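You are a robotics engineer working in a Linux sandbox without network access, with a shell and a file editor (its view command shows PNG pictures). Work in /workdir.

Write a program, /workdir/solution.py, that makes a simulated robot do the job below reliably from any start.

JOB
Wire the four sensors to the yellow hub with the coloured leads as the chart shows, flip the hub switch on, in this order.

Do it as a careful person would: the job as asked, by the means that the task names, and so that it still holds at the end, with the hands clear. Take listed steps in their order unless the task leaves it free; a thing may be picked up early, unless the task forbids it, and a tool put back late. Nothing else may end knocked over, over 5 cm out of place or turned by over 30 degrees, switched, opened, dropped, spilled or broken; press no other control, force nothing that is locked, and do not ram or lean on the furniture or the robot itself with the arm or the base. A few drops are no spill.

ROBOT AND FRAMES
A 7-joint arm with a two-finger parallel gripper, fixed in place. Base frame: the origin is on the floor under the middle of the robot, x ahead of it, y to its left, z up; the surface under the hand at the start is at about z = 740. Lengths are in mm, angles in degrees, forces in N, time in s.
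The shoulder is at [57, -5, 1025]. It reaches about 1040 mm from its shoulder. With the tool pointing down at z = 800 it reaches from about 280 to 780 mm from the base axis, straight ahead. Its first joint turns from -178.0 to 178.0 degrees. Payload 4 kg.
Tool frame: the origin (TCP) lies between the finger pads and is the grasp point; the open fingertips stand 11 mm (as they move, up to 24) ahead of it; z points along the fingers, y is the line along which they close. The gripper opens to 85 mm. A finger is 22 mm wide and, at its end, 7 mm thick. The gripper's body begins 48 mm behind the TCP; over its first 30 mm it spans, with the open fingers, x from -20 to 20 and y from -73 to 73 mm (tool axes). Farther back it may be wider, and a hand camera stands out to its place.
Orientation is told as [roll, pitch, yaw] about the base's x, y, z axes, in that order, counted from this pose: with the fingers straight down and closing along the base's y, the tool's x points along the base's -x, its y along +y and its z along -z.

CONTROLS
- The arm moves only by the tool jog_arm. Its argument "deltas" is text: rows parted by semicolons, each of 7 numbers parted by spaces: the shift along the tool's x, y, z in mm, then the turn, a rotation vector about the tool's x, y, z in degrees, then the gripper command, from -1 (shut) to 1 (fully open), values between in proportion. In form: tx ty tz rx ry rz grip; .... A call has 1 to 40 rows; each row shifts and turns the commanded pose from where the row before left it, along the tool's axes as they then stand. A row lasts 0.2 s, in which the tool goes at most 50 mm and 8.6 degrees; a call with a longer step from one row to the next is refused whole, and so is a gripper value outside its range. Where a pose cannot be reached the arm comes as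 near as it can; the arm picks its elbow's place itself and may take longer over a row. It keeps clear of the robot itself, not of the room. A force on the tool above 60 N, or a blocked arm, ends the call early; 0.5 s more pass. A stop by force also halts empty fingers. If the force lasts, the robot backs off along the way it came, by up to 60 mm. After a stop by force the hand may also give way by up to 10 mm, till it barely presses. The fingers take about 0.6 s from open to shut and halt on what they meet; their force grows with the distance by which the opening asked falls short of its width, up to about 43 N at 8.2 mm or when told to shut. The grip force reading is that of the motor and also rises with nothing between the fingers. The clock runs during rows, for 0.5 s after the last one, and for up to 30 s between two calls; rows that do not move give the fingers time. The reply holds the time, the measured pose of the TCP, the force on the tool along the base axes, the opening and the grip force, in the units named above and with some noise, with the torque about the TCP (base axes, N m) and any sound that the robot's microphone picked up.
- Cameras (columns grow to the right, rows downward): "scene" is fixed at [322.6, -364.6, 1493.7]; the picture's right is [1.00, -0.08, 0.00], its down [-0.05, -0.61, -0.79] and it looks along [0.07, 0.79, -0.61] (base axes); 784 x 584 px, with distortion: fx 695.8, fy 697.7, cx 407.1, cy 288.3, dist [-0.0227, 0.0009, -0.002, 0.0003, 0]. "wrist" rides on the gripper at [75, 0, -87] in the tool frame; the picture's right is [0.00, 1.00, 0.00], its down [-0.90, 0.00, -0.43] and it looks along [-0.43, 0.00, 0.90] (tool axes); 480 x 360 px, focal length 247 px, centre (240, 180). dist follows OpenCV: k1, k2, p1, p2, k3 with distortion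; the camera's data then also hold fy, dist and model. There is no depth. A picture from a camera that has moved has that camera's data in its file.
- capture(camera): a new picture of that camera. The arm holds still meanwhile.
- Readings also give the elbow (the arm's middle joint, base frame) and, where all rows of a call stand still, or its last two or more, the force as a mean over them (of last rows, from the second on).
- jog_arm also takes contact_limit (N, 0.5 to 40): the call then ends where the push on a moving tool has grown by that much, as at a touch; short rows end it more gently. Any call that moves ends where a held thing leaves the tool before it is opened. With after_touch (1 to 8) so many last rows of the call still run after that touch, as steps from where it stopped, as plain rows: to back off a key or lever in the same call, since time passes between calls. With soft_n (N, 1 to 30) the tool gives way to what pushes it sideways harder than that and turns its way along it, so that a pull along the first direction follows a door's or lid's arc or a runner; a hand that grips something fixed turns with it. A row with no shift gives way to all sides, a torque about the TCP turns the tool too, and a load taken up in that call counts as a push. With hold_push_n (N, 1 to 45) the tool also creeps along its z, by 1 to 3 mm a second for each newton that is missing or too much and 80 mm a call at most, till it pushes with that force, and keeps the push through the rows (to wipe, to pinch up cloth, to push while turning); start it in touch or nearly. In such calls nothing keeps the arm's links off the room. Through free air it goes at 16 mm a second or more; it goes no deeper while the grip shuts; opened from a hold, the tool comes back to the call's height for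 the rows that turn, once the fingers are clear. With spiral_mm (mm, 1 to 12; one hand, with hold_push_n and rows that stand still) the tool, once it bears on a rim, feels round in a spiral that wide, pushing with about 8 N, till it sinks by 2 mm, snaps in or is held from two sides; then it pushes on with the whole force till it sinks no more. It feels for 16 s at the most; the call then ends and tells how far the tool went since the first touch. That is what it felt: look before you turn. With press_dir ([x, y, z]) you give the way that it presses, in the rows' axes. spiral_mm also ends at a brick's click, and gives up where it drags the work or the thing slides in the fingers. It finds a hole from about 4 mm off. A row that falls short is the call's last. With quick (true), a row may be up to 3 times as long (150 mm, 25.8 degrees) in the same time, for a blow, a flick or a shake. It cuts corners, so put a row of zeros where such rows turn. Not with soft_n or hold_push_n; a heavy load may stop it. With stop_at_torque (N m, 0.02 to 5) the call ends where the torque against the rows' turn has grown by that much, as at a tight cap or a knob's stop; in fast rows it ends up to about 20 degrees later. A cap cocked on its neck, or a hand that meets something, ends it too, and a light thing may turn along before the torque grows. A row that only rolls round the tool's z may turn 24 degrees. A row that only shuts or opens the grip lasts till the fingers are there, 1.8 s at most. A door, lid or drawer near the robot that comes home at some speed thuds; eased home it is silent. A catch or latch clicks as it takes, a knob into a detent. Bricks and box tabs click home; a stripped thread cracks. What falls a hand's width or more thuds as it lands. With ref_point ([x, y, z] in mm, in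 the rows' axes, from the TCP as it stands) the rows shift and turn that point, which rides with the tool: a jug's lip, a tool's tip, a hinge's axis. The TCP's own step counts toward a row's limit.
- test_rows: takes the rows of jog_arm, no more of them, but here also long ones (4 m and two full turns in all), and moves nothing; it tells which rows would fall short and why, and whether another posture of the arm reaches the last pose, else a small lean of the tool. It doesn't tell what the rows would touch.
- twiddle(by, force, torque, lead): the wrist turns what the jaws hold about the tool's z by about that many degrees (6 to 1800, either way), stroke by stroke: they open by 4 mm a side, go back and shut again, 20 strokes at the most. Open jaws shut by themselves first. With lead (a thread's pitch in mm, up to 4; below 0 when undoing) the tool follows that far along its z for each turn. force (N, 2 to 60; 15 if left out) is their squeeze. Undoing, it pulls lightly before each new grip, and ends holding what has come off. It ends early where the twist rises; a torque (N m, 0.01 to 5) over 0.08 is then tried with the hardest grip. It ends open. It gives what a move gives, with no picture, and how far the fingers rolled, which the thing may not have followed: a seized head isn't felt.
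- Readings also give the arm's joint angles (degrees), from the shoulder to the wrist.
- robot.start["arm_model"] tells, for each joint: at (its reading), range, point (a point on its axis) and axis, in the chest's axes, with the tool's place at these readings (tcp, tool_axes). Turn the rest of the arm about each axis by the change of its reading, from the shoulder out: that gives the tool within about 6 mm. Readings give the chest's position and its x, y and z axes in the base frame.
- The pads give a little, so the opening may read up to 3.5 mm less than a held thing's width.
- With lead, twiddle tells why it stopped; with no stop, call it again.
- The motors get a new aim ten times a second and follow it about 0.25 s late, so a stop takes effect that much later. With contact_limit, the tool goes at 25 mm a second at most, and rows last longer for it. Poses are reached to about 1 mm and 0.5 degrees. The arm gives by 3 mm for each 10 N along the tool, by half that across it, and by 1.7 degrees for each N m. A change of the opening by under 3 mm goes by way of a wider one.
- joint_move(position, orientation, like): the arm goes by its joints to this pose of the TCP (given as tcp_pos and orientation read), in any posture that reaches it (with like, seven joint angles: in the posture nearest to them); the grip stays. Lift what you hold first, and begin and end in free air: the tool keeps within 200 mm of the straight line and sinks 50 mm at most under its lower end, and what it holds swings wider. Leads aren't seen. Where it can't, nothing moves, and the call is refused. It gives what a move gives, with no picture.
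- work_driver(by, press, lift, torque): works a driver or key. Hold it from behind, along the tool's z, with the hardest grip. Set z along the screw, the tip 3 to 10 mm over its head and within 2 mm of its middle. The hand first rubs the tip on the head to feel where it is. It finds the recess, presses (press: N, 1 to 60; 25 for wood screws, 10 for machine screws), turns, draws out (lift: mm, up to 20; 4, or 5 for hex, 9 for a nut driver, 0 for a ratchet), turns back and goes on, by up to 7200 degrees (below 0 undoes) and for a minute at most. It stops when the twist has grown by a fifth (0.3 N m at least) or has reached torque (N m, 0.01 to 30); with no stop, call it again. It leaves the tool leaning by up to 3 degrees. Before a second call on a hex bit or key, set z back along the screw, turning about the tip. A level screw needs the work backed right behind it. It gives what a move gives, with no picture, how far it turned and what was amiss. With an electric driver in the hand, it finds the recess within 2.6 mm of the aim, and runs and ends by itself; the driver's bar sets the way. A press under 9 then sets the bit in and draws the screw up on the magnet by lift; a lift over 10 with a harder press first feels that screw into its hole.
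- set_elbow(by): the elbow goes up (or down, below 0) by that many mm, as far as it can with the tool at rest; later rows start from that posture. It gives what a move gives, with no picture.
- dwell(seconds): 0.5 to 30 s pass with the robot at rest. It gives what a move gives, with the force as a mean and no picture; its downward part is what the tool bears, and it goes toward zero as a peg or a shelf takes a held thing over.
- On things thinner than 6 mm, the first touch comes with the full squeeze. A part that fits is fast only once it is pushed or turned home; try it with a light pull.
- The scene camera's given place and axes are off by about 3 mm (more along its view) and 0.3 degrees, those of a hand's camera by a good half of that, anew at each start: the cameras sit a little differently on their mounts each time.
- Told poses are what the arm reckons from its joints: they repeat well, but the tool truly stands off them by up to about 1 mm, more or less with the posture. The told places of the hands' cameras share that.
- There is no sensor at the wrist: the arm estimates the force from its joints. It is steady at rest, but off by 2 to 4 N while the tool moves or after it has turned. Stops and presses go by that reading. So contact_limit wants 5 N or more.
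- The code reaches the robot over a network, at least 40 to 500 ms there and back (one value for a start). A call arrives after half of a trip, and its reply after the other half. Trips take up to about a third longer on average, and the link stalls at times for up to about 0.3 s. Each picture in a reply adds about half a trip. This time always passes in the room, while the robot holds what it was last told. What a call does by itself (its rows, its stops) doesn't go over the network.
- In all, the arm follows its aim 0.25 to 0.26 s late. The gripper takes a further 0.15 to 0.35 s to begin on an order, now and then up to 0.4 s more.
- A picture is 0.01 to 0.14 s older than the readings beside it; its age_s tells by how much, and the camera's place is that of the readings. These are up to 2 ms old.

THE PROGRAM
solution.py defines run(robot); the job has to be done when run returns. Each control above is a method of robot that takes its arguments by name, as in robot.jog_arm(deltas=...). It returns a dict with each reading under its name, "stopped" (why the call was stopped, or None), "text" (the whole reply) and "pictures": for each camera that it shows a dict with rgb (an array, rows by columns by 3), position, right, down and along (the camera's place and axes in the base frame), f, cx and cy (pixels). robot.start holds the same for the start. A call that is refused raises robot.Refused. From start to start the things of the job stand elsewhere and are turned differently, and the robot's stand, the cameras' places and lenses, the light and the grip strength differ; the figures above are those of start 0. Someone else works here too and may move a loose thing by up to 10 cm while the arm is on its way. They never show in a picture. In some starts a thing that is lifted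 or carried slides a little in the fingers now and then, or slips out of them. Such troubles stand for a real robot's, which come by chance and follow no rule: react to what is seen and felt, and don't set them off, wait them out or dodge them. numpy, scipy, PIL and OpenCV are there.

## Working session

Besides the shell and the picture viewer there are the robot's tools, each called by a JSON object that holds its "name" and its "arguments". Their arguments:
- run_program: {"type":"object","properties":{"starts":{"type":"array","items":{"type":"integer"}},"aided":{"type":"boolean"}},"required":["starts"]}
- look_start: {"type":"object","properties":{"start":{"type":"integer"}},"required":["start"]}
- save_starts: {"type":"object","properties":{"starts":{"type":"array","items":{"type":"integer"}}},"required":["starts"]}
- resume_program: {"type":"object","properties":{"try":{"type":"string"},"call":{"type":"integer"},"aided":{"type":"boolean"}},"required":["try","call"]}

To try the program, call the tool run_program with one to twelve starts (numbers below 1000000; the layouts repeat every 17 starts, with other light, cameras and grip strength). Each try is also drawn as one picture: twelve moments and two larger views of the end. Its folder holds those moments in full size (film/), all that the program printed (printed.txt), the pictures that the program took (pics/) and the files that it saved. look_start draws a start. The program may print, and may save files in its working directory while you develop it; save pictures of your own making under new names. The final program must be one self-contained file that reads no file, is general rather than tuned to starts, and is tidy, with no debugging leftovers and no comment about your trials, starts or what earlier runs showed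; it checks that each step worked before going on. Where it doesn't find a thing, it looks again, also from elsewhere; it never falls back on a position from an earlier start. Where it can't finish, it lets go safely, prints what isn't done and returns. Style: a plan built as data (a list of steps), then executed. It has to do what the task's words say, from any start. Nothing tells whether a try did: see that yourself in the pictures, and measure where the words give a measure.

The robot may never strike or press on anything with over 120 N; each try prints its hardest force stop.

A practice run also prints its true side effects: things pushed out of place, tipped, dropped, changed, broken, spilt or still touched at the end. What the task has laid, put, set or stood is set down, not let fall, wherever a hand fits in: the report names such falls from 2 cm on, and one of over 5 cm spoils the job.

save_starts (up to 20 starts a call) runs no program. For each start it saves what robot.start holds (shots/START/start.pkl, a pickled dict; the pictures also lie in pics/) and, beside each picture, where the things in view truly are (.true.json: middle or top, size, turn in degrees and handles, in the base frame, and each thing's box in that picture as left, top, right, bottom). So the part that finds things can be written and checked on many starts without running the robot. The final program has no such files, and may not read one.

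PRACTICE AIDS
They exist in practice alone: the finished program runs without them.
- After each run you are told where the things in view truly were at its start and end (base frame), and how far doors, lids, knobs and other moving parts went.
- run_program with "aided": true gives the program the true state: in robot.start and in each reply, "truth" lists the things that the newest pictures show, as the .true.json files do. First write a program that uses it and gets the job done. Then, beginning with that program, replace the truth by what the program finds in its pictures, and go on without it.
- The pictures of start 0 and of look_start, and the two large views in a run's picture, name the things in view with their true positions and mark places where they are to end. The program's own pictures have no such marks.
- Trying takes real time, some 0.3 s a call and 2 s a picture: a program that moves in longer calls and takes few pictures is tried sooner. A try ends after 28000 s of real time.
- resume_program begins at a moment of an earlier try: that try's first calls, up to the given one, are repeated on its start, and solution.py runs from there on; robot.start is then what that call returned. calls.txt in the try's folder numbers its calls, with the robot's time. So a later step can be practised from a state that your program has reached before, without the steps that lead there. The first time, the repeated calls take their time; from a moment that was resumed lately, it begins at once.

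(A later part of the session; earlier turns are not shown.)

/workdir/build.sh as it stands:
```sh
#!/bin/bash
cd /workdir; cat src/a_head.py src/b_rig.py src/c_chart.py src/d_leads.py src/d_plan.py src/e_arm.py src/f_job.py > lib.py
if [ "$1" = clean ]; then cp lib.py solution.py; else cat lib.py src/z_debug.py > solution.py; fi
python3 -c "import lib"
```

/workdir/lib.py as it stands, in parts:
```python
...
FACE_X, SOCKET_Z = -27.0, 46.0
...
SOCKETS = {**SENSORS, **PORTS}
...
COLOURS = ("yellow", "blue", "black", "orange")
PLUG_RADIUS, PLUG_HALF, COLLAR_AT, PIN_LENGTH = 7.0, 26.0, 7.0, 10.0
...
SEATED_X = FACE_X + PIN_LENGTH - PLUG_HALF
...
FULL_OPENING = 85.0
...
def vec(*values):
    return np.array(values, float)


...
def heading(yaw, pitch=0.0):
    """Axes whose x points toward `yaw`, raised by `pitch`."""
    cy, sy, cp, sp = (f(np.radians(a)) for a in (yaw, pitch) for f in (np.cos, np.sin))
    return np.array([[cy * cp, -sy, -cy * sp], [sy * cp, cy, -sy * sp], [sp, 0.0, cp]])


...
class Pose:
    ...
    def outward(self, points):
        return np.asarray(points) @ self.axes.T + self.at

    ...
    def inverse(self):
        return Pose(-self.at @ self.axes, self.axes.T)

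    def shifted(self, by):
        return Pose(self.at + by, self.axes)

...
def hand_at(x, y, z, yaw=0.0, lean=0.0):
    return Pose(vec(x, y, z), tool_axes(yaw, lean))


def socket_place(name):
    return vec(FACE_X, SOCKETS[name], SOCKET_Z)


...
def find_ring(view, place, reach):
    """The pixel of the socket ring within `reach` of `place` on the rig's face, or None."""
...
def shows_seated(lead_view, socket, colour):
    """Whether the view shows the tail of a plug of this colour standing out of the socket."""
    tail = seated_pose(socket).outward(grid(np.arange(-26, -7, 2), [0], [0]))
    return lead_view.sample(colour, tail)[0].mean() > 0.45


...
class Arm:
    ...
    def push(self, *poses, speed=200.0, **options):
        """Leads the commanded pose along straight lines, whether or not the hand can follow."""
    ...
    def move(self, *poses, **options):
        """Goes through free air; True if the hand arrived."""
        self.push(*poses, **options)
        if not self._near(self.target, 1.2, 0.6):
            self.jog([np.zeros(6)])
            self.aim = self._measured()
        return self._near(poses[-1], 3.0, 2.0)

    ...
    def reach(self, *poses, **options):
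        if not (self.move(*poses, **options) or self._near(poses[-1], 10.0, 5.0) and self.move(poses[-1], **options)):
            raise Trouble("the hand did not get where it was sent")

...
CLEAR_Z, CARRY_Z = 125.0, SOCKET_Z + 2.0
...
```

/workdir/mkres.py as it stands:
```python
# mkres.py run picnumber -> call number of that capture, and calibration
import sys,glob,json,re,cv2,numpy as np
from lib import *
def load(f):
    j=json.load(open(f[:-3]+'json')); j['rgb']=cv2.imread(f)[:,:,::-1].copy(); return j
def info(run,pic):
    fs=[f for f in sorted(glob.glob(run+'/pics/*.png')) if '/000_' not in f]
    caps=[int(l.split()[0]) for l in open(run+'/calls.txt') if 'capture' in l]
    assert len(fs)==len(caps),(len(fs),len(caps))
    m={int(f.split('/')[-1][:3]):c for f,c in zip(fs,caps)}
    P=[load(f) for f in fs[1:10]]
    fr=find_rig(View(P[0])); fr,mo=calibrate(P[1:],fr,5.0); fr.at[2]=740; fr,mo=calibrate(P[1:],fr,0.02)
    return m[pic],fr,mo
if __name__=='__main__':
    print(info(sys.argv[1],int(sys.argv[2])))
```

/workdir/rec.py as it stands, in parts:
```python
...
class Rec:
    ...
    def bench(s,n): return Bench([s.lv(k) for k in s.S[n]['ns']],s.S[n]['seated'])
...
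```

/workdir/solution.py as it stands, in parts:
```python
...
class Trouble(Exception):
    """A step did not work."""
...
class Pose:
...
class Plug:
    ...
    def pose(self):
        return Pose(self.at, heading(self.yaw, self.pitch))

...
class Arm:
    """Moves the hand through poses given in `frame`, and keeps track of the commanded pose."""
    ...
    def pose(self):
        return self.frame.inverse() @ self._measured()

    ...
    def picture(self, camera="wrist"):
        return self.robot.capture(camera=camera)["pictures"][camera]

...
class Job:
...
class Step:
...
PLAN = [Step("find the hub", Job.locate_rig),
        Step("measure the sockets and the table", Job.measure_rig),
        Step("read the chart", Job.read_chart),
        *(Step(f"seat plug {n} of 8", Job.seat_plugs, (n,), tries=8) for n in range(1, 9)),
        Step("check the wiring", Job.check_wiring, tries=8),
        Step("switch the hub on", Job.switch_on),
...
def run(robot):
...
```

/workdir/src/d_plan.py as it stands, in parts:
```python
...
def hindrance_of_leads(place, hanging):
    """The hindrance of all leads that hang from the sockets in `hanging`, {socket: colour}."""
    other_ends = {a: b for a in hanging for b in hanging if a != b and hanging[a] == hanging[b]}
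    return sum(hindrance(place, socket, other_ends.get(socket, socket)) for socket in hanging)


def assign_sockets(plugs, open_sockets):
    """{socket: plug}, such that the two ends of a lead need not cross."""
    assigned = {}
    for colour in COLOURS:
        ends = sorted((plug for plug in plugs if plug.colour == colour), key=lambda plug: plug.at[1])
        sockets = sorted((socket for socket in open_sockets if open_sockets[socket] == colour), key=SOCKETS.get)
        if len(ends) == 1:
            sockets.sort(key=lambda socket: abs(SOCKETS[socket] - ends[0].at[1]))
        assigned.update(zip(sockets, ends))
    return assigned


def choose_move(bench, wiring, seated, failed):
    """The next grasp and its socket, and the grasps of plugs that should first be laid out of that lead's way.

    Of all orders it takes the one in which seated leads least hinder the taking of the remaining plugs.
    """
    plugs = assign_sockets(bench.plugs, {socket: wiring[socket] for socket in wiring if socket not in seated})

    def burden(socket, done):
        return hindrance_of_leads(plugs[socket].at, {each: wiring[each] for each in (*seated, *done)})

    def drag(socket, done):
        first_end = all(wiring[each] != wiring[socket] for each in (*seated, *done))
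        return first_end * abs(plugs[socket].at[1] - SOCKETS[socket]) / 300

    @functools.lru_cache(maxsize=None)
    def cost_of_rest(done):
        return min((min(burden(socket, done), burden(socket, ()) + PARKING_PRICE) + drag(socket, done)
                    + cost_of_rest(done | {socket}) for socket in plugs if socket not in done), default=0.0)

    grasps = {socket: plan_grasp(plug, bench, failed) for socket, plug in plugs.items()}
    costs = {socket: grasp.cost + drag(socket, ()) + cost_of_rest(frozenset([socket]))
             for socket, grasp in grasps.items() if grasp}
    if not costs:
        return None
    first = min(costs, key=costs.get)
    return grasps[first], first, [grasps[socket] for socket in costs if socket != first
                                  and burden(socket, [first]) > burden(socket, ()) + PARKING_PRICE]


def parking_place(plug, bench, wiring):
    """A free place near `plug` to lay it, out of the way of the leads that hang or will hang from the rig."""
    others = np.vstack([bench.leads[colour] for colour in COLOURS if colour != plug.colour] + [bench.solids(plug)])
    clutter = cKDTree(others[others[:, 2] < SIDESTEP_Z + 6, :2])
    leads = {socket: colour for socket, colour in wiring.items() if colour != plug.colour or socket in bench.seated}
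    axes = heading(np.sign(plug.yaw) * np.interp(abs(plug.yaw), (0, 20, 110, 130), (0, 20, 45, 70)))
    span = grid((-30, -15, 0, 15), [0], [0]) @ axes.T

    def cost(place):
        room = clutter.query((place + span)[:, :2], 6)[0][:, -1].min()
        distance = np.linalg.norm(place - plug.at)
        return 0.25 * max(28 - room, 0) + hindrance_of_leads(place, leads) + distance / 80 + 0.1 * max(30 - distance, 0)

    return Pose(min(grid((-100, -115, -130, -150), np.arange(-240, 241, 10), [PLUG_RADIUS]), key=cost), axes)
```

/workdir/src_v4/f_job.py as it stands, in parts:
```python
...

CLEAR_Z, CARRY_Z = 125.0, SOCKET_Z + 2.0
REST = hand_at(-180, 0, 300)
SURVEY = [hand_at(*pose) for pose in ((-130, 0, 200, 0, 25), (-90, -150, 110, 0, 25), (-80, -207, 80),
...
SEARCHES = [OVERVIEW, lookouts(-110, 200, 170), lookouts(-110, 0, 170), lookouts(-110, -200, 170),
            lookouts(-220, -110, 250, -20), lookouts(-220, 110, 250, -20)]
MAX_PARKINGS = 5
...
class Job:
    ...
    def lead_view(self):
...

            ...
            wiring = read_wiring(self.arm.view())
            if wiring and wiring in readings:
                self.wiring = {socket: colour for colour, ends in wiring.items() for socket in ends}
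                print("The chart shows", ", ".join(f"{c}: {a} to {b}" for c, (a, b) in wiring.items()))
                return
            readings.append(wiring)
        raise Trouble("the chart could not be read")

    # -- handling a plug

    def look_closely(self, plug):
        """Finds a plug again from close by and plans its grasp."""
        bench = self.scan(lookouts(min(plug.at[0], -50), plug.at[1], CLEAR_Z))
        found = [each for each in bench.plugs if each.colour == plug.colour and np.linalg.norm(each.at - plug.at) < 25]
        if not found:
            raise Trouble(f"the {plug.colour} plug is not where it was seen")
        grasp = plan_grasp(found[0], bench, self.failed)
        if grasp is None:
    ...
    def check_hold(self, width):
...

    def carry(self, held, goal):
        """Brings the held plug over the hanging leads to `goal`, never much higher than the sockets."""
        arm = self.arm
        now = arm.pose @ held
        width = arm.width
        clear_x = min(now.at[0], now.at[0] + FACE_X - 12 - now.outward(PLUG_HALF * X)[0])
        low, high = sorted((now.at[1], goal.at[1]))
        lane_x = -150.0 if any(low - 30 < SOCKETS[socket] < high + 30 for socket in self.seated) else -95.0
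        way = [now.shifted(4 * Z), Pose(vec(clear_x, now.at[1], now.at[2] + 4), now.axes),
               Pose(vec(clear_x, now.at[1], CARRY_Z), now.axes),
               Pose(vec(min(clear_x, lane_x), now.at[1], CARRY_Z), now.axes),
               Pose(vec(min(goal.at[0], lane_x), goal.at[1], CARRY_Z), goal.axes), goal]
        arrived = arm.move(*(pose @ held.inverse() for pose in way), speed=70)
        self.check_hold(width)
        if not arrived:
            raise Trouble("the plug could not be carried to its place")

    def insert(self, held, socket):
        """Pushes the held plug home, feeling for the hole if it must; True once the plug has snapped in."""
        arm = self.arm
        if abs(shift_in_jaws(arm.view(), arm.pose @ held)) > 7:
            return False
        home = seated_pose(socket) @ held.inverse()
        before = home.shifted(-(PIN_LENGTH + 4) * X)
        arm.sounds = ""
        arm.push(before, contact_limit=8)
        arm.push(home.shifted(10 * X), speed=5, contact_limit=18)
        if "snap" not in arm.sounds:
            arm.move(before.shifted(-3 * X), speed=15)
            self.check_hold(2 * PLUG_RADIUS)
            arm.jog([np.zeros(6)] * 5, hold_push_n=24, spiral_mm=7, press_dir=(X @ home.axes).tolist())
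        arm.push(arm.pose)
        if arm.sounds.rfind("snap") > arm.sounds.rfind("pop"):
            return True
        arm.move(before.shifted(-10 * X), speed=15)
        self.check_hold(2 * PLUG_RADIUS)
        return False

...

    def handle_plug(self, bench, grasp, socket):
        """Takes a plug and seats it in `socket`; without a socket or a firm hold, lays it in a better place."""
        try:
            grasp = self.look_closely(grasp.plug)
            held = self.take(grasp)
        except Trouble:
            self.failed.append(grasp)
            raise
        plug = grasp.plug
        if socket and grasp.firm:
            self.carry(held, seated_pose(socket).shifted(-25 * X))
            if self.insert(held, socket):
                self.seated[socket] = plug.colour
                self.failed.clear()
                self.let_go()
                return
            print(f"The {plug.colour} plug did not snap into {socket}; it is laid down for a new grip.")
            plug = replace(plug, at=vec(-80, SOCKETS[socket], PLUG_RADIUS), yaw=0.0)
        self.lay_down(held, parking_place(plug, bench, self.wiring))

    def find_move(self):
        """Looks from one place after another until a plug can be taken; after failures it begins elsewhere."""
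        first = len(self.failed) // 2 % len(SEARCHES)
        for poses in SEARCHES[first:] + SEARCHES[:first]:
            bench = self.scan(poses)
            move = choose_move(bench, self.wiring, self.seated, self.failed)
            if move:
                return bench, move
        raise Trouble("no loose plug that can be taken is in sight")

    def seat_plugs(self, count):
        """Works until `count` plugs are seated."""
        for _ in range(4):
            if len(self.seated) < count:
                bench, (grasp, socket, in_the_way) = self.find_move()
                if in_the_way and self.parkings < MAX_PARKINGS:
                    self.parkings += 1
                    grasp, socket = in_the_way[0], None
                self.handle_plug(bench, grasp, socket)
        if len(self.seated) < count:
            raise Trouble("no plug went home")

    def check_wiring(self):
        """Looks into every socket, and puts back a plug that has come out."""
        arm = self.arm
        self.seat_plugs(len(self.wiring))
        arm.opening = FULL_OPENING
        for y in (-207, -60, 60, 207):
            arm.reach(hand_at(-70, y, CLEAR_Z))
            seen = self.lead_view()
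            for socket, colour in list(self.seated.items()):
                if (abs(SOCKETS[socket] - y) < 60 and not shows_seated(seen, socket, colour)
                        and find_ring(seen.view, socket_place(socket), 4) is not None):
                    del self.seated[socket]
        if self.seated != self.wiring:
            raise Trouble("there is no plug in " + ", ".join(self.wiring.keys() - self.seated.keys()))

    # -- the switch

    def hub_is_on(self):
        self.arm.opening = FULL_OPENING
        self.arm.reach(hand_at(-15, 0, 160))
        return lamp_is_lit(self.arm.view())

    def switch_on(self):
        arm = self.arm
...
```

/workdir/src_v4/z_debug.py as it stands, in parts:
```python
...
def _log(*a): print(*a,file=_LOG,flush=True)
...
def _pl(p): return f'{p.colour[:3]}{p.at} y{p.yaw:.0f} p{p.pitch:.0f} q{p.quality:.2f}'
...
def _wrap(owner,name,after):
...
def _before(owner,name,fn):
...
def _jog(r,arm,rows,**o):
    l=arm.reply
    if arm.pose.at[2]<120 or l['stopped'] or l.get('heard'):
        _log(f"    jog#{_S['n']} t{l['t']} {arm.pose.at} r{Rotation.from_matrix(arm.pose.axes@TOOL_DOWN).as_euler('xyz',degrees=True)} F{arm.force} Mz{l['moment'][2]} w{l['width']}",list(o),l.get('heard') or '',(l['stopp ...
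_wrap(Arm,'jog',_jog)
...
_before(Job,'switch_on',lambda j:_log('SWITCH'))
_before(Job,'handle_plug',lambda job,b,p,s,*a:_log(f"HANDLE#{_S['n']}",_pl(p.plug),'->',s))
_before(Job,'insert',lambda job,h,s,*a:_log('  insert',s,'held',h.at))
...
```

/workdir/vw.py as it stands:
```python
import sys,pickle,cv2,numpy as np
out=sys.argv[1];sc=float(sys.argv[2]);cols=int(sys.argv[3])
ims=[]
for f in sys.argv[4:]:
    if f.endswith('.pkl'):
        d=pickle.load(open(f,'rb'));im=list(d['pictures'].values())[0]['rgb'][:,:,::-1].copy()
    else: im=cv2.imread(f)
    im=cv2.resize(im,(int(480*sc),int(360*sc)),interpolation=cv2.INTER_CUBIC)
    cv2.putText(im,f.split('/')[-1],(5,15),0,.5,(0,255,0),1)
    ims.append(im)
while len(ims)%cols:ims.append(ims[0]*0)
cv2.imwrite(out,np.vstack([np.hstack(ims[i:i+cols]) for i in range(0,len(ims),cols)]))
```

View /workdir/v/a.png

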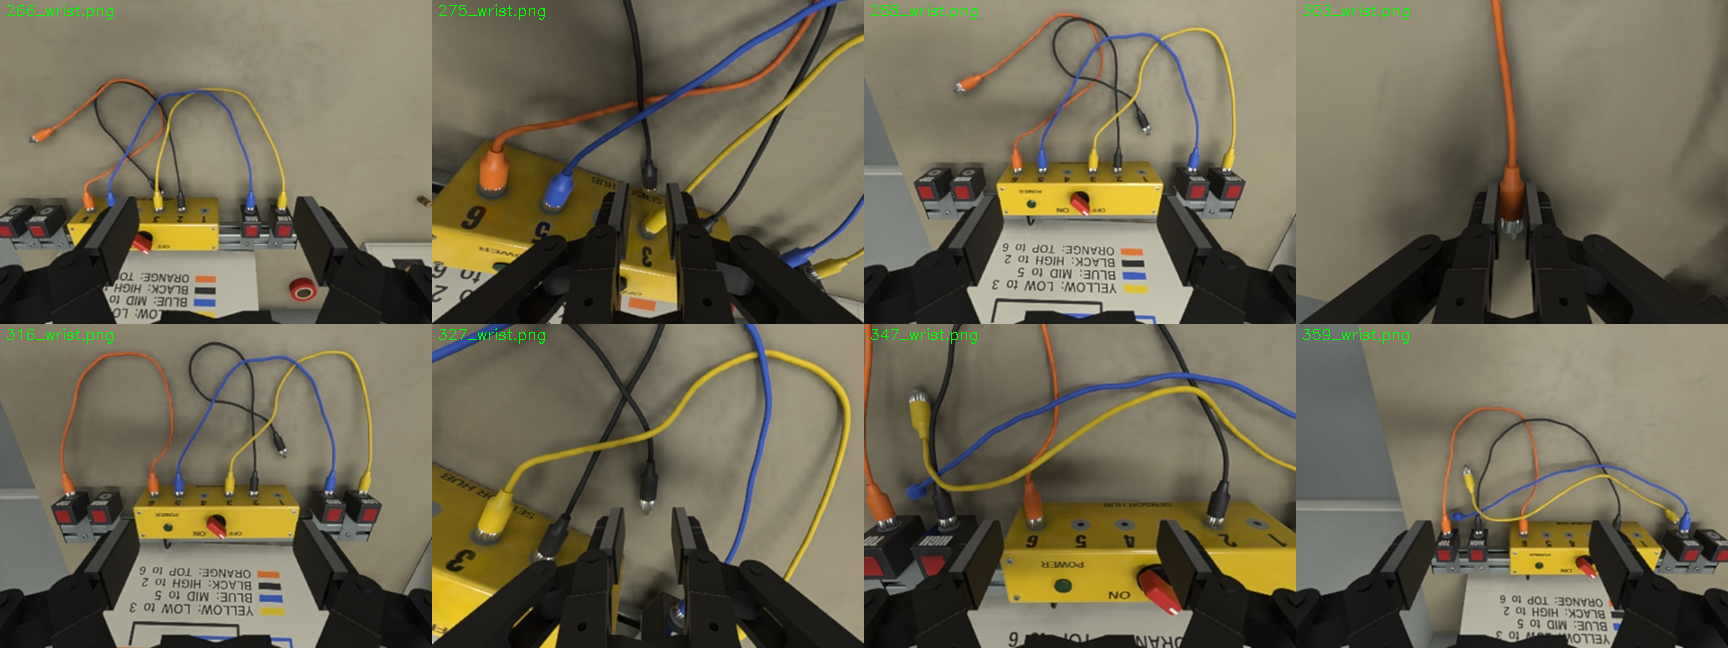

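```bash
cd /workdir && cat > res.py <<'E'
# res.py run pic 'open sockets' [extra file]  -> builds solution.py for resume, prints the call
import sys,subprocess
subprocess.run('./build.sh',check=True)
from mkres import *
call,fr,mo=info(sys.argv[1],int(sys.argv[2]))
code=f'''
def _restore(job):
    a=job.arm; a.frame=Pose(np.array({fr.at.tolist()}),np.array({fr.axes.tolist()})); a.mount=Pose(np.array({mo.at.tolist()}),np.array({mo.axes.tolist()}))
    job.wiring={{'LOW':'yellow','3':'yellow','MID':'blue','5':'blue','HIGH':'black','2':'black','TOP':'orange','6':'orange'}}
    job.seated={{s:c for s,c in job.wiring.items() if s not in {sys.argv[3].split()}}}
PLAN[:3]=[Step('restore',_restore)]
'''
if len(sys.argv)>4: code+=open(sys.argv[4]).read()
open('solution.py','a').write(code); print('call',call)
E
cat > x_guard.py <<'E'
_mv=Arm.move
def _m(arm,*p,**o):
    if o.get('speed')==70:
        for q in p:
            ok=_mv(arm,q,contact_limit=7); arm.picture(); arm.picture('scene')
            print(ok,arm.pose.at,arm.force,arm.reply.get('heard'))
            if not ok: break
        raise Trouble('end')
    return _mv(arm,*p,**o)
Arm.move=_m
PLAN[1:]=[Step('x',Job.seat_plugs,(8,),tries=1)]
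Job.make_safe=lambda j:None
E
python3 res.py runs/018_start262144 316 HIGH x_guard.py
```

```text
call 279
```

{"name": "resume_program", "arguments": {"try": "018_start262144", "call": 279, "aided": true}}

```text
start 262144: the program ran to its end; ended at 441 s after 33 calls; force stops 0; side effects: black patch b is still touched; blue patch is still touched; picture: runs/019_start262144/film.png
truly, at the start (base frame, mm): yellow lead middle [192.0, 512.0, 743.0]; yellow plug middle [234.0, 629.0, 747.0], turned -40.0 degrees; yellow plug middle [295.0, 605.0, 747.0], turned -35.0 degrees; black lead middle [365.0, 224.0, 743.0]; black plug middle [393.0, 352.0, 747.0], turned -24.0 degrees; black plug middle [441.0, 329.0, 747.0], turned -30.0 degrees; orange lead middle [394.0, 253.0, 745.0]; orange plug middle [513.0, 307.0, 747.0], turned -79.0 degrees; orange plug middle [525.0, 254.0, 747.0], turned -76.0 degrees; blue lead middle [206.0, 483.0, 745.0]; blue plug middle [329.0, 530.0, 747.0], turned -79.0 degrees; blue plug middle [336.0, 477.0, 747.0], turned -78.0 degrees; hub switch middle [489.0, 489.0, 831.0], turned to 0.0 degrees (shut 0.0, open 90.0)
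truly, at the end (base frame, mm): yellow lead middle [288.0, 462.0, 762.0]; black lead middle [339.0, 345.0, 761.0]; black plug middle [416.0, 501.0, 785.0], turned -44.0 degrees; black plug middle [458.0, 314.0, 788.0], turned -41.0 degrees; orange lead middle [476.0, 277.0, 759.0]; orange plug middle [529.0, 388.0, 786.0], turned -47.0 degrees; orange plug middle [625.0, 293.0, 785.0], turned -45.0 degrees; blue lead middle [394.0, 398.0, 786.0]; blue plug middle [332.0, 585.0, 785.0], turned -41.0 degrees; blue plug middle [504.0, 412.0, 785.0], turned -32.0 degrees; hub switch middle [489.0, 489.0, 831.0], turned to 0.0 degrees (shut 0.0, open 90.0); wiring chart middle [638.0, 625.0, 873.0], turned -48.0 degrees
truly, parts that move: hub switch turns from 0 (shut) to 90 (open) degrees: 0 at the start, 0 to 0 on the way, 0 at the end
True [-97.5 -15.3  28.7] [ 0.6  1.6 -0.6] None
True [-97.5 -15.3  28.6] [ 0.2  0.1 -0.3] None
True [-97.9 -14.9  66.2] [-2.1 -0.4 -0.3] None
True [-152.8  -15.2   65.7] [1.3 0.3 0.1] None
False [-149.4 -102.4   66.2] [2.  2.4 0.1] None
x: end
Not done: x
The black lead is not in HIGH.
```

```bash
cd /workdir && python3 vw.py v/a.png 1.0 4 $(ls runs/019_start262144/pics/*_wrist.png | tail -4) $(ls runs/019_start262144/pics/*_scene.png | tail -4); tail -4 runs/019_start262144/log.txt | cut -c1-250
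```

```text
    jog#25 t432.1 [-97.9 -14.9  66.2] r[-0.2  0.   7. ] F[-2.1 -0.4 -0.3] Mz-0.19 w14.1 ['contact_limit']  
    jog#28 t435.6 [-152.8  -15.2   65.7] r[-0.2  0.   7. ] F[1.3 0.3 0.1] Mz0.19 w14.1 ['contact_limit']  
    jog#31 t440.7 [-149.4 -102.4   66.2] r[ 0.1 -0.5  3.7] F[2.  2.4 0.1] Mz0.17 w13.7 ['contact_limit']  stopped in row 4: the force on the tool changed by as much as was asked; the commanded pose now lies on the row's line, as far along as the tool
!! TROUBLE in handle_plug end
```

View /workdir/v/a.png

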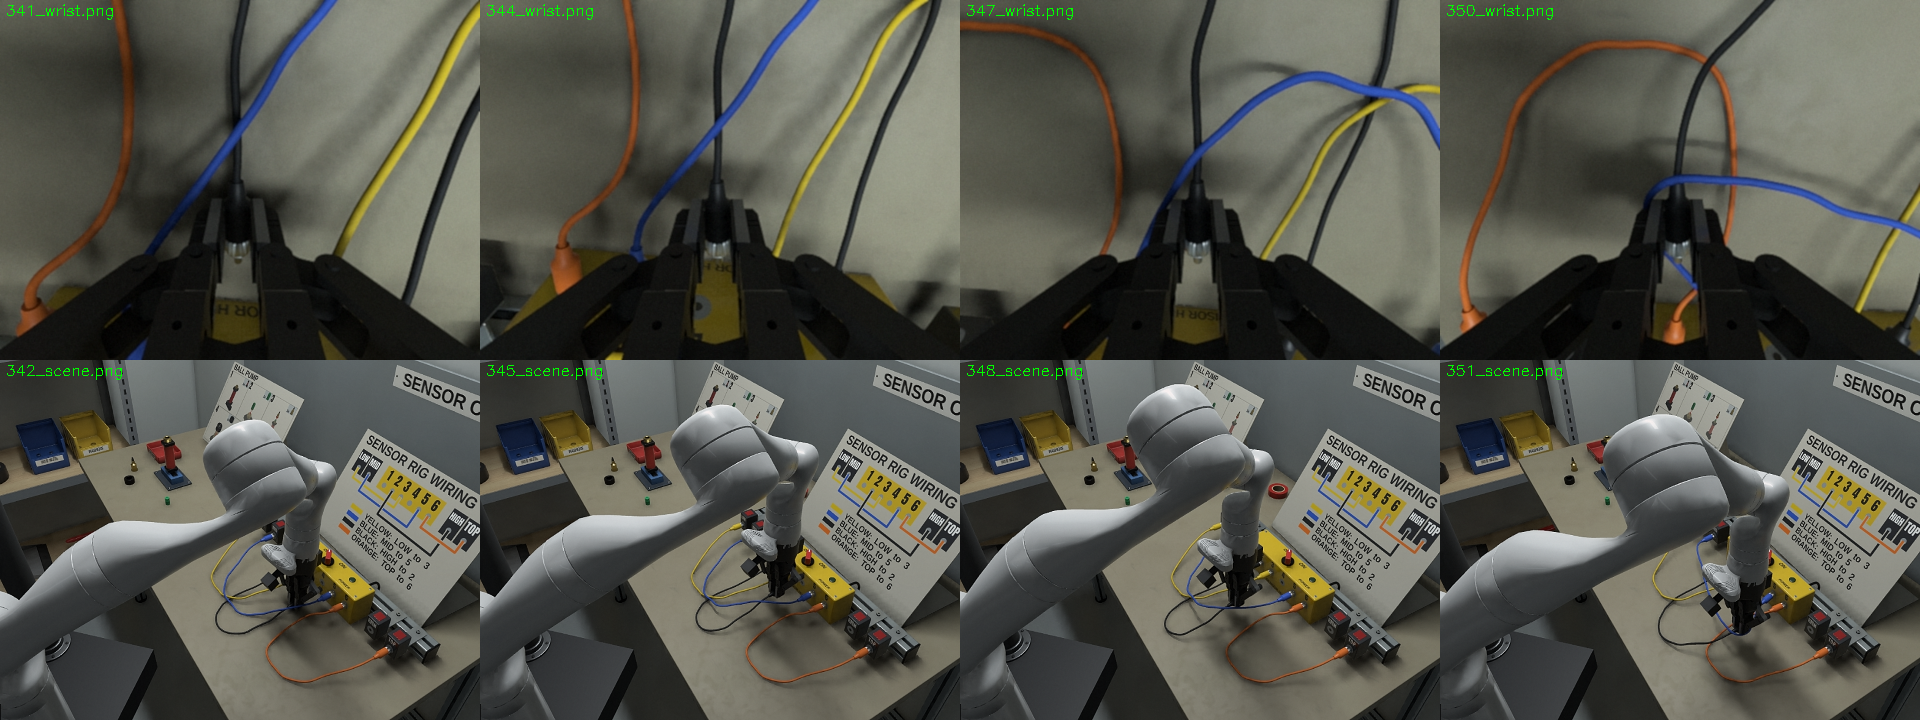

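```bash
cd /workdir && cat > x_high.py <<'E'
def _carry(self,held,goal):
    arm=self.arm; now=arm.pose@held
    clear_x = min(now.at[0], now.at[0] + FACE_X - 12 - now.outward(PLUG_HALF * X)[0])
    up=heading(0,35)
    a=Pose(vec(clear_x,now.at[1],120),now.axes@up); b=Pose(vec(-100,goal.at[1],120),goal.axes@up)
    way=[Pose(vec(clear_x, now.at[1], CARRY_Z), now.axes),a,Pose((a.at+b.at)/2,b.axes),b,Pose(vec(-100,goal.at[1],CARRY_Z),goal.axes),goal]
    for q in way:
        ok=arm.move(q@held.inverse(),contact_limit=7); arm.picture(); arm.picture('scene')
        print(ok,arm.pose.at,arm.force,arm.reply.get('heard'))
        if not ok: break
    raise Trouble('end')
Job.carry=_carry
PLAN[1:]=[Step('x',Job.seat_plugs,(8,),tries=1)]
Job.make_safe=lambda j:None
E
python3 res.py runs/018_start262144 316 HIGH x_high.py
```

```text
call 279
```

{"name": "resume_program", "arguments": {"try": "018_start262144", "call": 279}}

```text
start 262144: the program ran to its end; ended at 452 s after 39 calls; force stops 0; side effects: black patch b is still touched; picture: runs/020_start262144/film.png
truly, at the start (base frame, mm): yellow lead middle [192.0, 512.0, 743.0]; yellow plug middle [234.0, 629.0, 747.0], turned -40.0 degrees; yellow plug middle [295.0, 605.0, 747.0], turned -35.0 degrees; black lead middle [365.0, 224.0, 743.0]; black plug middle [393.0, 352.0, 747.0], turned -24.0 degrees; black plug middle [441.0, 329.0, 747.0], turned -30.0 degrees; orange lead middle [394.0, 253.0, 745.0]; orange plug middle [513.0, 307.0, 747.0], turned -79.0 degrees; orange plug middle [525.0, 254.0, 747.0], turned -76.0 degrees; blue lead middle [206.0, 483.0, 745.0]; blue plug middle [329.0, 530.0, 747.0], turned -79.0 degrees; blue plug middle [336.0, 477.0, 747.0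], turned -78.0 degrees; hub switch middle [489.0, 489.0, 831.0], turned to 0.0 degrees (shut 0.0, open 90.0)
truly, at the end (base frame, mm): yellow lead middle [287.0, 462.0, 762.0]; yellow plug middle [293.0, 625.0, 785.0], turned -44.0 degrees; yellow plug middle [444.0, 473.0, 785.0], turned -45.0 degrees; black lead middle [406.0, 332.0, 761.0]; black plug middle [416.0, 501.0, 785.0], turned -44.0 degrees; black plug middle [569.0, 315.0, 786.0], turned -45.0 degrees; orange lead middle [476.0, 277.0, 759.0]; orange plug middle [529.0, 388.0, 786.0], turned -47.0 degrees; orange plug middle [625.0, 293.0, 785.0], turned -45.0 degrees; blue lead middle [331.0, 422.0, 761.0]; blue plug middle [332.0, 586.0, 785.0], turned -44.0 degrees; blue plug middle [500.0, 416.0, 784.0], turned -46.0 degrees; hub switch middle [489.0, 489.0, 831.0], turned to 0.0 degrees (shut 0.0, open 90.0); wiring chart middle [638.0, 625.0, 873.0], turned -48.0 degrees
truly, parts that move: hub switch turns from 0 (shut) to 90 (open) degrees: 0 at the start, 0 to 0 on the way, 0 at the end
True [-99.  -15.6  64.8] [ 1.3  1.8 -1. ] None
True [-107.9  -15.5  132.8] [-1.9 -2.3 -0.8] None
True [-109.6  -96.3  132.2] [-1.   1.3  0.1] None
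True [-113.9 -180.6  132.3] [ 1.3 -1.1  0.3] None
True [-104.9 -180.5   66.2] [ 0.   2.  -0.3] None
True [ -72.1 -179.8   63.1] [ 0.4  0.2 -0.5] None
x: end
Not done: x
The black lead is not in HIGH.
```

```bash
cd /workdir && python3 vw.py v/a.png 0.8 5 $(ls runs/020_start262144/pics/*_wrist.png | tail -5) $(ls runs/020_start262144/pics/*_scene.png | tail -5)
```

```text
(no output)
```

View /workdir/v/a.png

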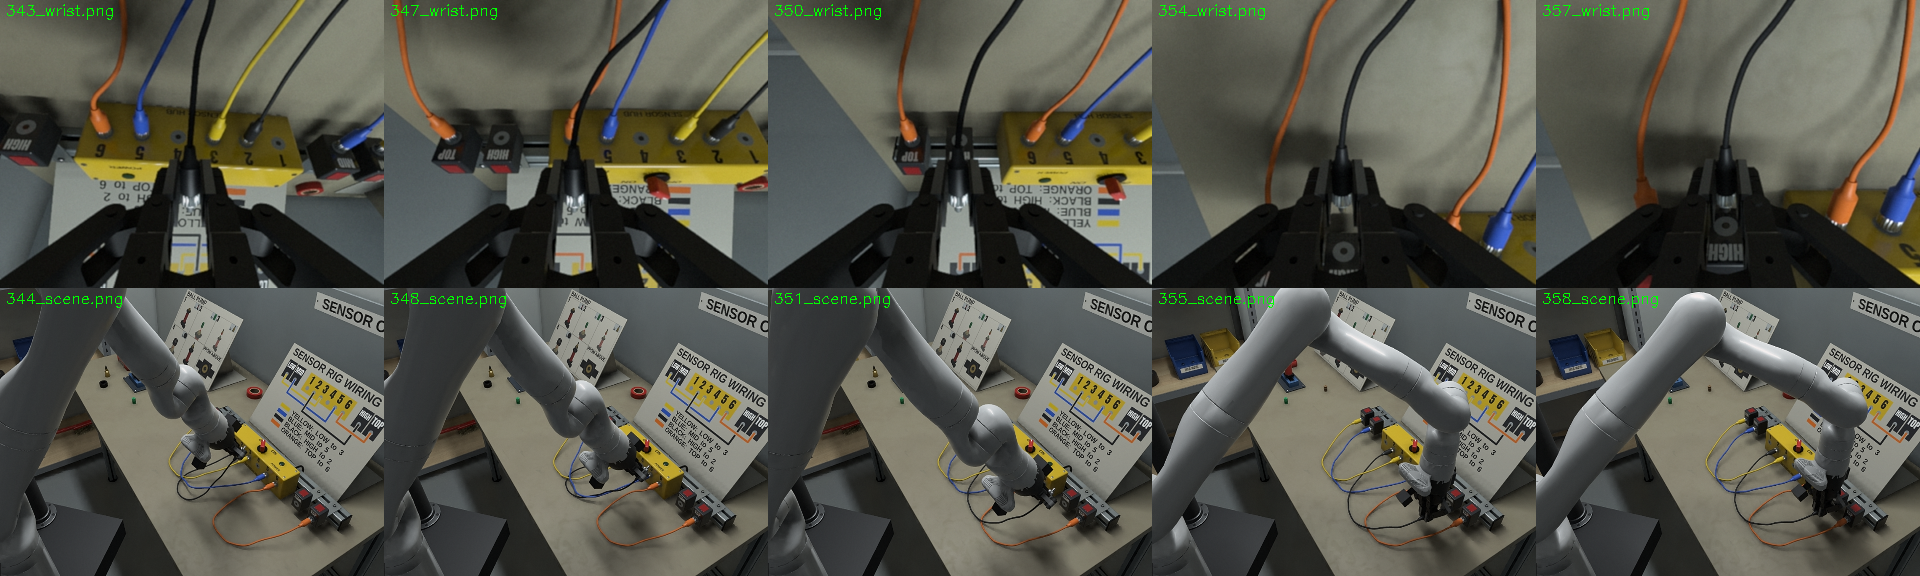

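```bash
cd /workdir && python3 - <<'E'
def sub(path,old,new):
    s=open(path).read(); assert s.count(old)==1,(path,old); open(path,'w').write(s.replace(old,new))
def between(path,a,b,new):
    s=open(path).read(); i=s.index(a); j=s.index(b,i); open(path,'w').write(s[:i]+new+s[j:])
J='src/f_job.py'
between(J,'    def carry(self','    def insert(self','''    def carry(self, held, goal):
        """Brings the held plug to `goal`, and turns back if another lead that it has caught comes taut."""
        arm = self.arm
        width = arm.width
        start = arm.pose @ held
        pin = start.outward(PLUG_HALF * X)
        under_plug = any(abs(SOCKETS[socket] - pin[1]) < 18 for socket in self.seated)
        drawn = start.shifted(min((SEATED_X - PLUG_HALF if under_plug else FACE_X) - 12 - pin[0], 0) * X + 4 * Z)
        lifted = drawn.shifted((CARRY_Z - drawn.at[2]) * Z)
        arm.move(start.shifted(4 * Z) @ held.inverse(), drawn @ held.inverse(), contact_limit=10)
        low, high = sorted((start.at[1], goal.at[1]))
        crossing = any(low - 30 < SOCKETS[socket] < high + 30 for socket in self.seated)
        for height, lean in FLIGHTS if crossing else [(CARRY_Z, 0), *FLIGHTS]:
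            arrived = arm.move(*flight_path(held, lifted, goal, height, lean), contact_limit=7)
            self.check_hold(width)
            if arrived:
                return
        arm.move(*flight_path(held, lifted, goal, *FLIGHTS[0])[1::-1], lifted @ held.inverse(), contact_limit=10)
        raise Trouble("the lead is held back on the way to its place")

''')
sub(J,'''CLEAR_Z, CARRY_Z = 125.0, SOCKET_Z + 2.0
''','''def flight_path(held, start, goal, height, lean):
    """Hand poses that take a held plug across at `height`; leaning back lets a cable slide off its tail."""
    def hand(plug, z, more_lean=0.0):
        level = plug.shifted((z - plug.at[2]) * Z) @ held.inverse()
        return Pose(level.at, level.axes @ heading(0, min(more_lean, 40 + np.degrees(np.arcsin(level.axes[2, 0])))))

    def in_lane(plug):
        return plug.shifted(min(LANE_X - plug.at[0], 0) * X)

    return [hand(start, (CARRY_Z + height) / 2), hand(in_lane(start), height, lean), hand(in_lane(goal), height, lean),
            hand(in_lane(goal), CARRY_Z), goal @ held.inverse()]


CLEAR_Z, CARRY_Z, LANE_X = 125.0, SOCKET_Z + 2.0, -95.0
FLIGHTS = [(120, 30), (150, -15), (170, 35)]  # heights and leans with which to cross the hanging leads
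''')
sub(J,'''        arm.sounds = ""
        arm.push(before''','''        arm.push(before''')
sub(J,'''        first = len(self.failed) // 2 % len(SEARCHES)
''','''        if "pop" in self.arm.sounds:
            self.look_into_sockets()
        self.arm.sounds = ""
        first = len(self.failed) // 2 % len(SEARCHES)
''')
between(J,'    def check_wiring(self','    # -- the switch','''    def check_wiring(self):
        self.seat_plugs(len(self.wiring))
        self.look_into_sockets()
        if self.seated != self.wiring:
            raise Trouble("there is no plug in " + ", ".join(self.wiring.keys() - self.seated.keys()))

''')
sub(J,'''    # -- handling a plug
''','''    def look_into_sockets(self):
        """Strikes from the seated plugs those that have come out again."""
        self.arm.opening = FULL_OPENING
        for y in (-207, -60, 60, 207):
            self.arm.reach(hand_at(-70, y, CLEAR_Z))
            seen = self.lead_view()
            for socket, colour in list(self.seated.items()):
                if (abs(SOCKETS[socket] - y) < 60 and not shows_seated(seen, socket, colour)
                        and find_ring(seen.view, socket_place(socket), 4) is not None):
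                    del self.seated[socket]

    # -- handling a plug
''')
between(J,'    def handle_plug(self','        try:','''    def handle_plug(self, bench, grasp, socket, lay_aside):
        """Takes a plug and seats it in `socket`, or, if told to or without a firm hold, lays it in a better place."""
''')
sub(J,"if socket and grasp.firm:","if grasp.firm and not lay_aside:")
sub(J,"parking_place(plug, bench, self.wiring))","parking_place(plug, socket, bench, self.wiring))")
between(J,'                if in_the_way and self.parkings','        if len(self.seated) < count:\n            raise','''                lay_aside = bool(in_the_way) and self.parkings < MAX_PARKINGS
                if lay_aside:
                    self.parkings += 1
                    grasp, socket = in_the_way[0]
                self.handle_plug(bench, grasp, socket, lay_aside)
''')
P='src/d_plan.py'
sub(P,'''def assign_sockets(''','''def entanglement(place, socket, hanging):
    """The cost of taking a plug from `place` to `socket` out of the loops that hanging leads lay over its cable."""
    cost = 0.0
    for colour in COLOURS:
        ends = sorted(SOCKETS[each] for each in hanging if hanging[each] == colour)
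        if len(ends) == 2 and ends[0] - 10 < place[1] < ends[1] + 10:
            cost += np.interp(max(ends[0] - SOCKETS[socket], SOCKETS[socket] - ends[1]), (0, 40, 120), (0.0, 1.0, 4.0))
    return cost


def assign_sockets(''')
sub(P,'''        first_end = all(wiring[each] != wiring[socket] for each in (*seated, *done))
        return first_end * abs(plugs[socket].at[1] - SOCKETS[socket]) / 300
''','''        place, first_end = plugs[socket].at, wiring[socket] not in hanging(done).values()
        return first_end * abs(place[1] - SOCKETS[socket]) / 300 + entanglement(place, socket, hanging(done))
''')
sub(P,'''    def burden(socket, done):
        return hindrance_of_leads(plugs[socket].at, {each: wiring[each] for each in (*seated, *done)})
''','''    def hanging(done):
        return {socket: wiring[socket] for socket in (*seated, *done)}

    def burden(socket, done):
        return hindrance_of_leads(plugs[socket].at, hanging(done))
''')
sub(P,'''    return grasps[first], first, [grasps[socket] for socket in costs''','''    return grasps[first], first, [(grasps[socket], socket) for socket in costs''')
sub(P,"and the grasps of plugs that should first be laid","and the same for the plugs that should first be laid")
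sub(P,'''def parking_place(plug, bench, wiring):
    """A free place near `plug` to lay it, out of the way of the leads that hang or will hang from the rig."""''','''def parking_place(plug, socket, bench, wiring):
    """A free place to lay `plug` on its way to `socket`, clear of the leads that hang or will hang from the rig."""''')
sub(P,'''    leads = {socket: colour for socket, colour in wiring.items() if colour != plug.colour or socket in bench.seated}
''','''    leads = {each: colour for each, colour in wiring.items() if colour != plug.colour or each in bench.seated}
    way = sorted((plug.at[1], SOCKETS[socket]))
''')
sub(P,'''        return 0.25 * max(28 - room, 0) + hindrance_of_leads(place, leads) + distance / 80 + 0.1 * max(30 - distance, 0)
''','''        detour = abs(place[1] - np.clip(place[1], *way))
        return (0.25 * max(28 - room, 0) + hindrance_of_leads(place, leads)
                + distance / 80 + detour / 50 + 0.1 * max(30 - distance, 0))
''')
D='src/z_debug.py'
sub(D,'''_before(Job,'handle_plug',lambda job,b,p,s,*a:_log(f"HANDLE#{_S['n']}",_pl(p.plug),'->',s))''','''_before(Job,'handle_plug',lambda job,b,p,s,a:_log(f"HANDLE#{_S['n']}",_pl(p.plug),'->',None if a else s))
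_wrap(None,'flight_path',lambda r,h,s,g,z,l:_log(('NOTE ' if z>120 else '  ')+f'fly{z:.0f}'))
_before(Job,'look_into_sockets',lambda j:_log('LOOK'))''')
sub(D,'''w{l['width']}",''','''w{l['width']} q{np.array(next(v for k,v in l.items() if 'joint' in k)).round().astype(int)}",''')
E
python3 res.py runs/018_start731055 318 HIGH
```

```text
call 277
```

{"name": "resume_program", "arguments": {"try": "018_start731055", "call": 277, "aided": true}}

```text
start 731055: the program ran to its end; ended at 545 s after 46 calls; force stops 0; side effects: none; picture: runs/021_start731055/film.png
truly, at the start (base frame, mm): yellow lead middle [192.0, 512.0, 743.0]; yellow plug middle [234.0, 629.0, 747.0], turned -40.0 degrees; yellow plug middle [295.0, 605.0, 747.0], turned -35.0 degrees; black lead middle [365.0, 224.0, 743.0]; black plug middle [393.0, 352.0, 747.0], turned -24.0 degrees; black plug middle [441.0, 329.0, 747.0], turned -30.0 degrees; orange lead middle [394.0, 253.0, 745.0]; orange plug middle [513.0, 307.0, 747.0], turned -79.0 degrees; orange plug middle [525.0, 254.0, 747.0], turned -76.0 degrees; blue lead middle [206.0, 483.0, 745.0]; blue plug middle [329.0, 530.0, 747.0], turned -79.0 degrees; blue plug middle [336.0, 477.0, 747.0], turned -78.0 degrees; hub switch middle [489.0, 489.0, 831.0], turned to 0.0 degrees (shut 0.0, open 90.0)
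truly, at the end (base frame, mm): yellow lead middle [297.0, 455.0, 763.0]; yellow plug middle [293.0, 625.0, 785.0], turned -44.0 degrees; yellow plug middle [444.0, 473.0, 785.0], turned -45.0 degrees; black lead middle [415.0, 341.0, 763.0]; black plug middle [416.0, 501.0, 785.0], turned -45.0 degrees; black plug middle [586.0, 331.0, 785.0], turned -45.0 degrees; orange lead middle [476.0, 276.0, 759.0]; orange plug middle [529.0, 388.0, 785.0], turned -46.0 degrees; orange plug middle [625.0, 293.0, 785.0], turned -45.0 degrees; blue lead middle [326.0, 430.0, 762.0]; blue plug middle [332.0, 586.0, 785.0], turned -45.0 degrees; blue plug middle [500.0, 417.0, 786.0], turned -47.0 degrees; hub switch middle [489.0, 489.0, 831.0], turned to 90.0 degrees (shut 0.0, open 90.0); wiring chart middle [638.0, 625.0, 873.0], turned -48.0 degrees
truly, parts that move: hub switch turns from 0 (shut) to 90 (open) degrees: 0 at the start, 0 to 90 on the way, 90 at the end
Done: the sensors are wired as the chart shows and the hub is switched on.
```

```bash
cd /workdir && cut -c1-200 runs/021_start731055/log.txt
```

```text
scan#2 bla[-99.3 104.1   8.6] y30 p-6 q0.82
HANDLE#6 bla[-99.3 104.1   8.6] y30 p-6 q0.82 -> HIGH
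scan#9 bla[-99.  104.4   9.2] y29 p-8 q0.94
  take bla[-99.  104.4   9.2] y29 p-8 q0.94 open 28 back -4 side 0 cost 0.2 [-100.   103.8   28.9] lean -8 T[-43.7  61.5  45. ] y0 t91 T[-99.6 106.    9. ] y32 t82
    jog#14 t475.6 [-92.9 107.5  82.8] r[ 0.2  8.3 28.8] F[ 0.4 -0.4  1. ] Mz-0.04 w27.9 q[  41   63  -50   62 -136  -81  -12] []  
    jog#16 t479.4 [-100.8  103.7   28.6] r[ 0.2  8.3 28.8] F[0.  0.  2.7] Mz-0.03 w27.9 q[  40   66  -48   66 -134  -74  -14] ['contact_limit']  
    jog#17 t481.2 [-100.7  103.8   28.9] r[ 0.2  8.3 28.8] F[-1.3  0.3  2. ] Mz-0.11 w14.1 q[  40   66  -48   66 -134  -74  -14] []  
  view#18 in hand T[-43.7  61.5  45. ] y0 t91 T[-99.6 106.    9. ] y32 t82
  shift -0.5
    jog#19 t482.9 [-101.   103.9   32.8] r[ 0.2  8.3 28.8] F[-1.2 -1.3 -1.1] Mz0.09 w14.1 q[  40   66  -48   66 -134  -75  -14] ['contact_limit']  
  fly120
    jog#20 t503.5 [ -72.2 -180.5   64.7] r[-0.1  0.   0.1] F[ 2.1 -0.1 -1.9] Mz0.05 w14.1 q[  11   60  -46   70 -137  -66  -14] ['contact_limit']  
  insert HIGH held [-4.1  0.  19.2]
  view#21 in hand T[-43.7  61.5  45. ] y0 t91 T[ -67.4 -178.9   45. ] y0 t90
  shift 0.5
    jog#22 t505.3 [ -61.6 -179.9   64.6] r[-0.1  0.   0.1] F[-0.1 -0.4  0.4] Mz0.02 w14.1 q[  12   61  -46   67 -137  -68  -13] ['contact_limit']  
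    jog#23 t510.6 [ -47.4 -179.6   64.2] r[0.2 0.5 0.2] F[-2.3  3.   0.8] Mz-0.07 w14.1 q[  13   63  -46   63 -137  -70  -11] ['contact_limit'] snap stopped in row 23: the force on the tool changed by
    jog#24 t511.7 [ -47.6 -179.6   64. ] r[0.2 0.2 0.3] F[-3.   3.2  2.1] Mz-0.1 w14.1 q[  13   63  -46   63 -137  -70  -11] []  
  inserted True [-0.6  0.5 -1.2]
    jog#25 t513.3 [ -47.  -180.2   64.8] r[0.2 0.1 0.3] F[-0.5 -0.1  1.1] Mz-0.1 w25.5 q[  13   63  -46   63 -137  -70  -11] []  
LOOK
    jog#39 t531.8 [  0.3  -0.1 112.9] r[ 0.3  0.3 45. ] F[-1.  -1.6 -0.2] Mz-0.04 w44.4 q[  32   66  -54   49 -132  -83   20] ['contact_limit']  
    jog#40 t533.7 [  0.1   0.4 113.3] r[ 0.2  0.2 45. ] F[-1.8  0.8  0.2] Mz-0.08 w12.1 q[  32   66  -54   49 -132  -82   20] []  
    jog#41 t537.1 [ -0.1   0.6 113.4] r[  0.2   0.3 -44.9] F[-0.6  1.2 -3.7] Mz-0.01 w12.1 q[  35   62  -39   50 -146  -78  -65] [] click 
    jog#42 t538.9 [  0.4  -0.5 113.4] r[  0.2   0.4 -44.9] F[ 1.7 -0.4 -1. ] Mz0.03 w43.6 q[  35   62  -39   50 -146  -78  -64] []  
```

View /workdir/runs/021_start731055/film.png

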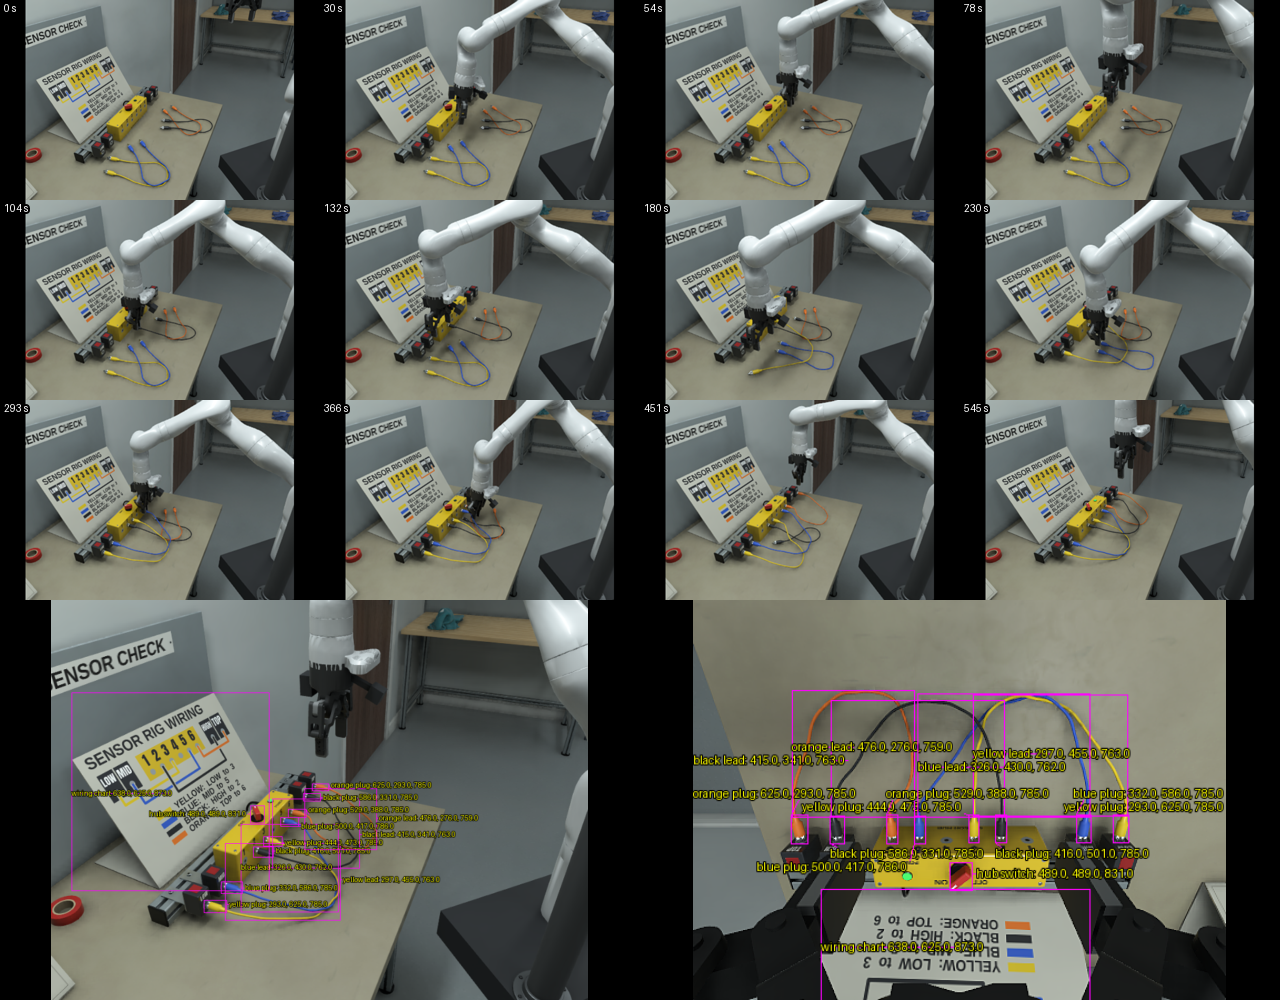

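```bash
cd /workdir && ./build.sh && rm -rf src_v5 && cp -r src src_v5; cat > jq.py <<'E'
import sys,glob,re,numpy as np
for run in sorted(sum((glob.glob(f'runs/{a}') for a in sys.argv[1:]),[])):
    L=open(run+'/log.txt').read()
    q=np.array([m.split() for m in re.findall(r' q\[([^\]]*)\]',L)],int)
    print(run[5:],q.min(0),q.max(0),'high',L.count('fly120'))
E
```

```text
(no output)
```

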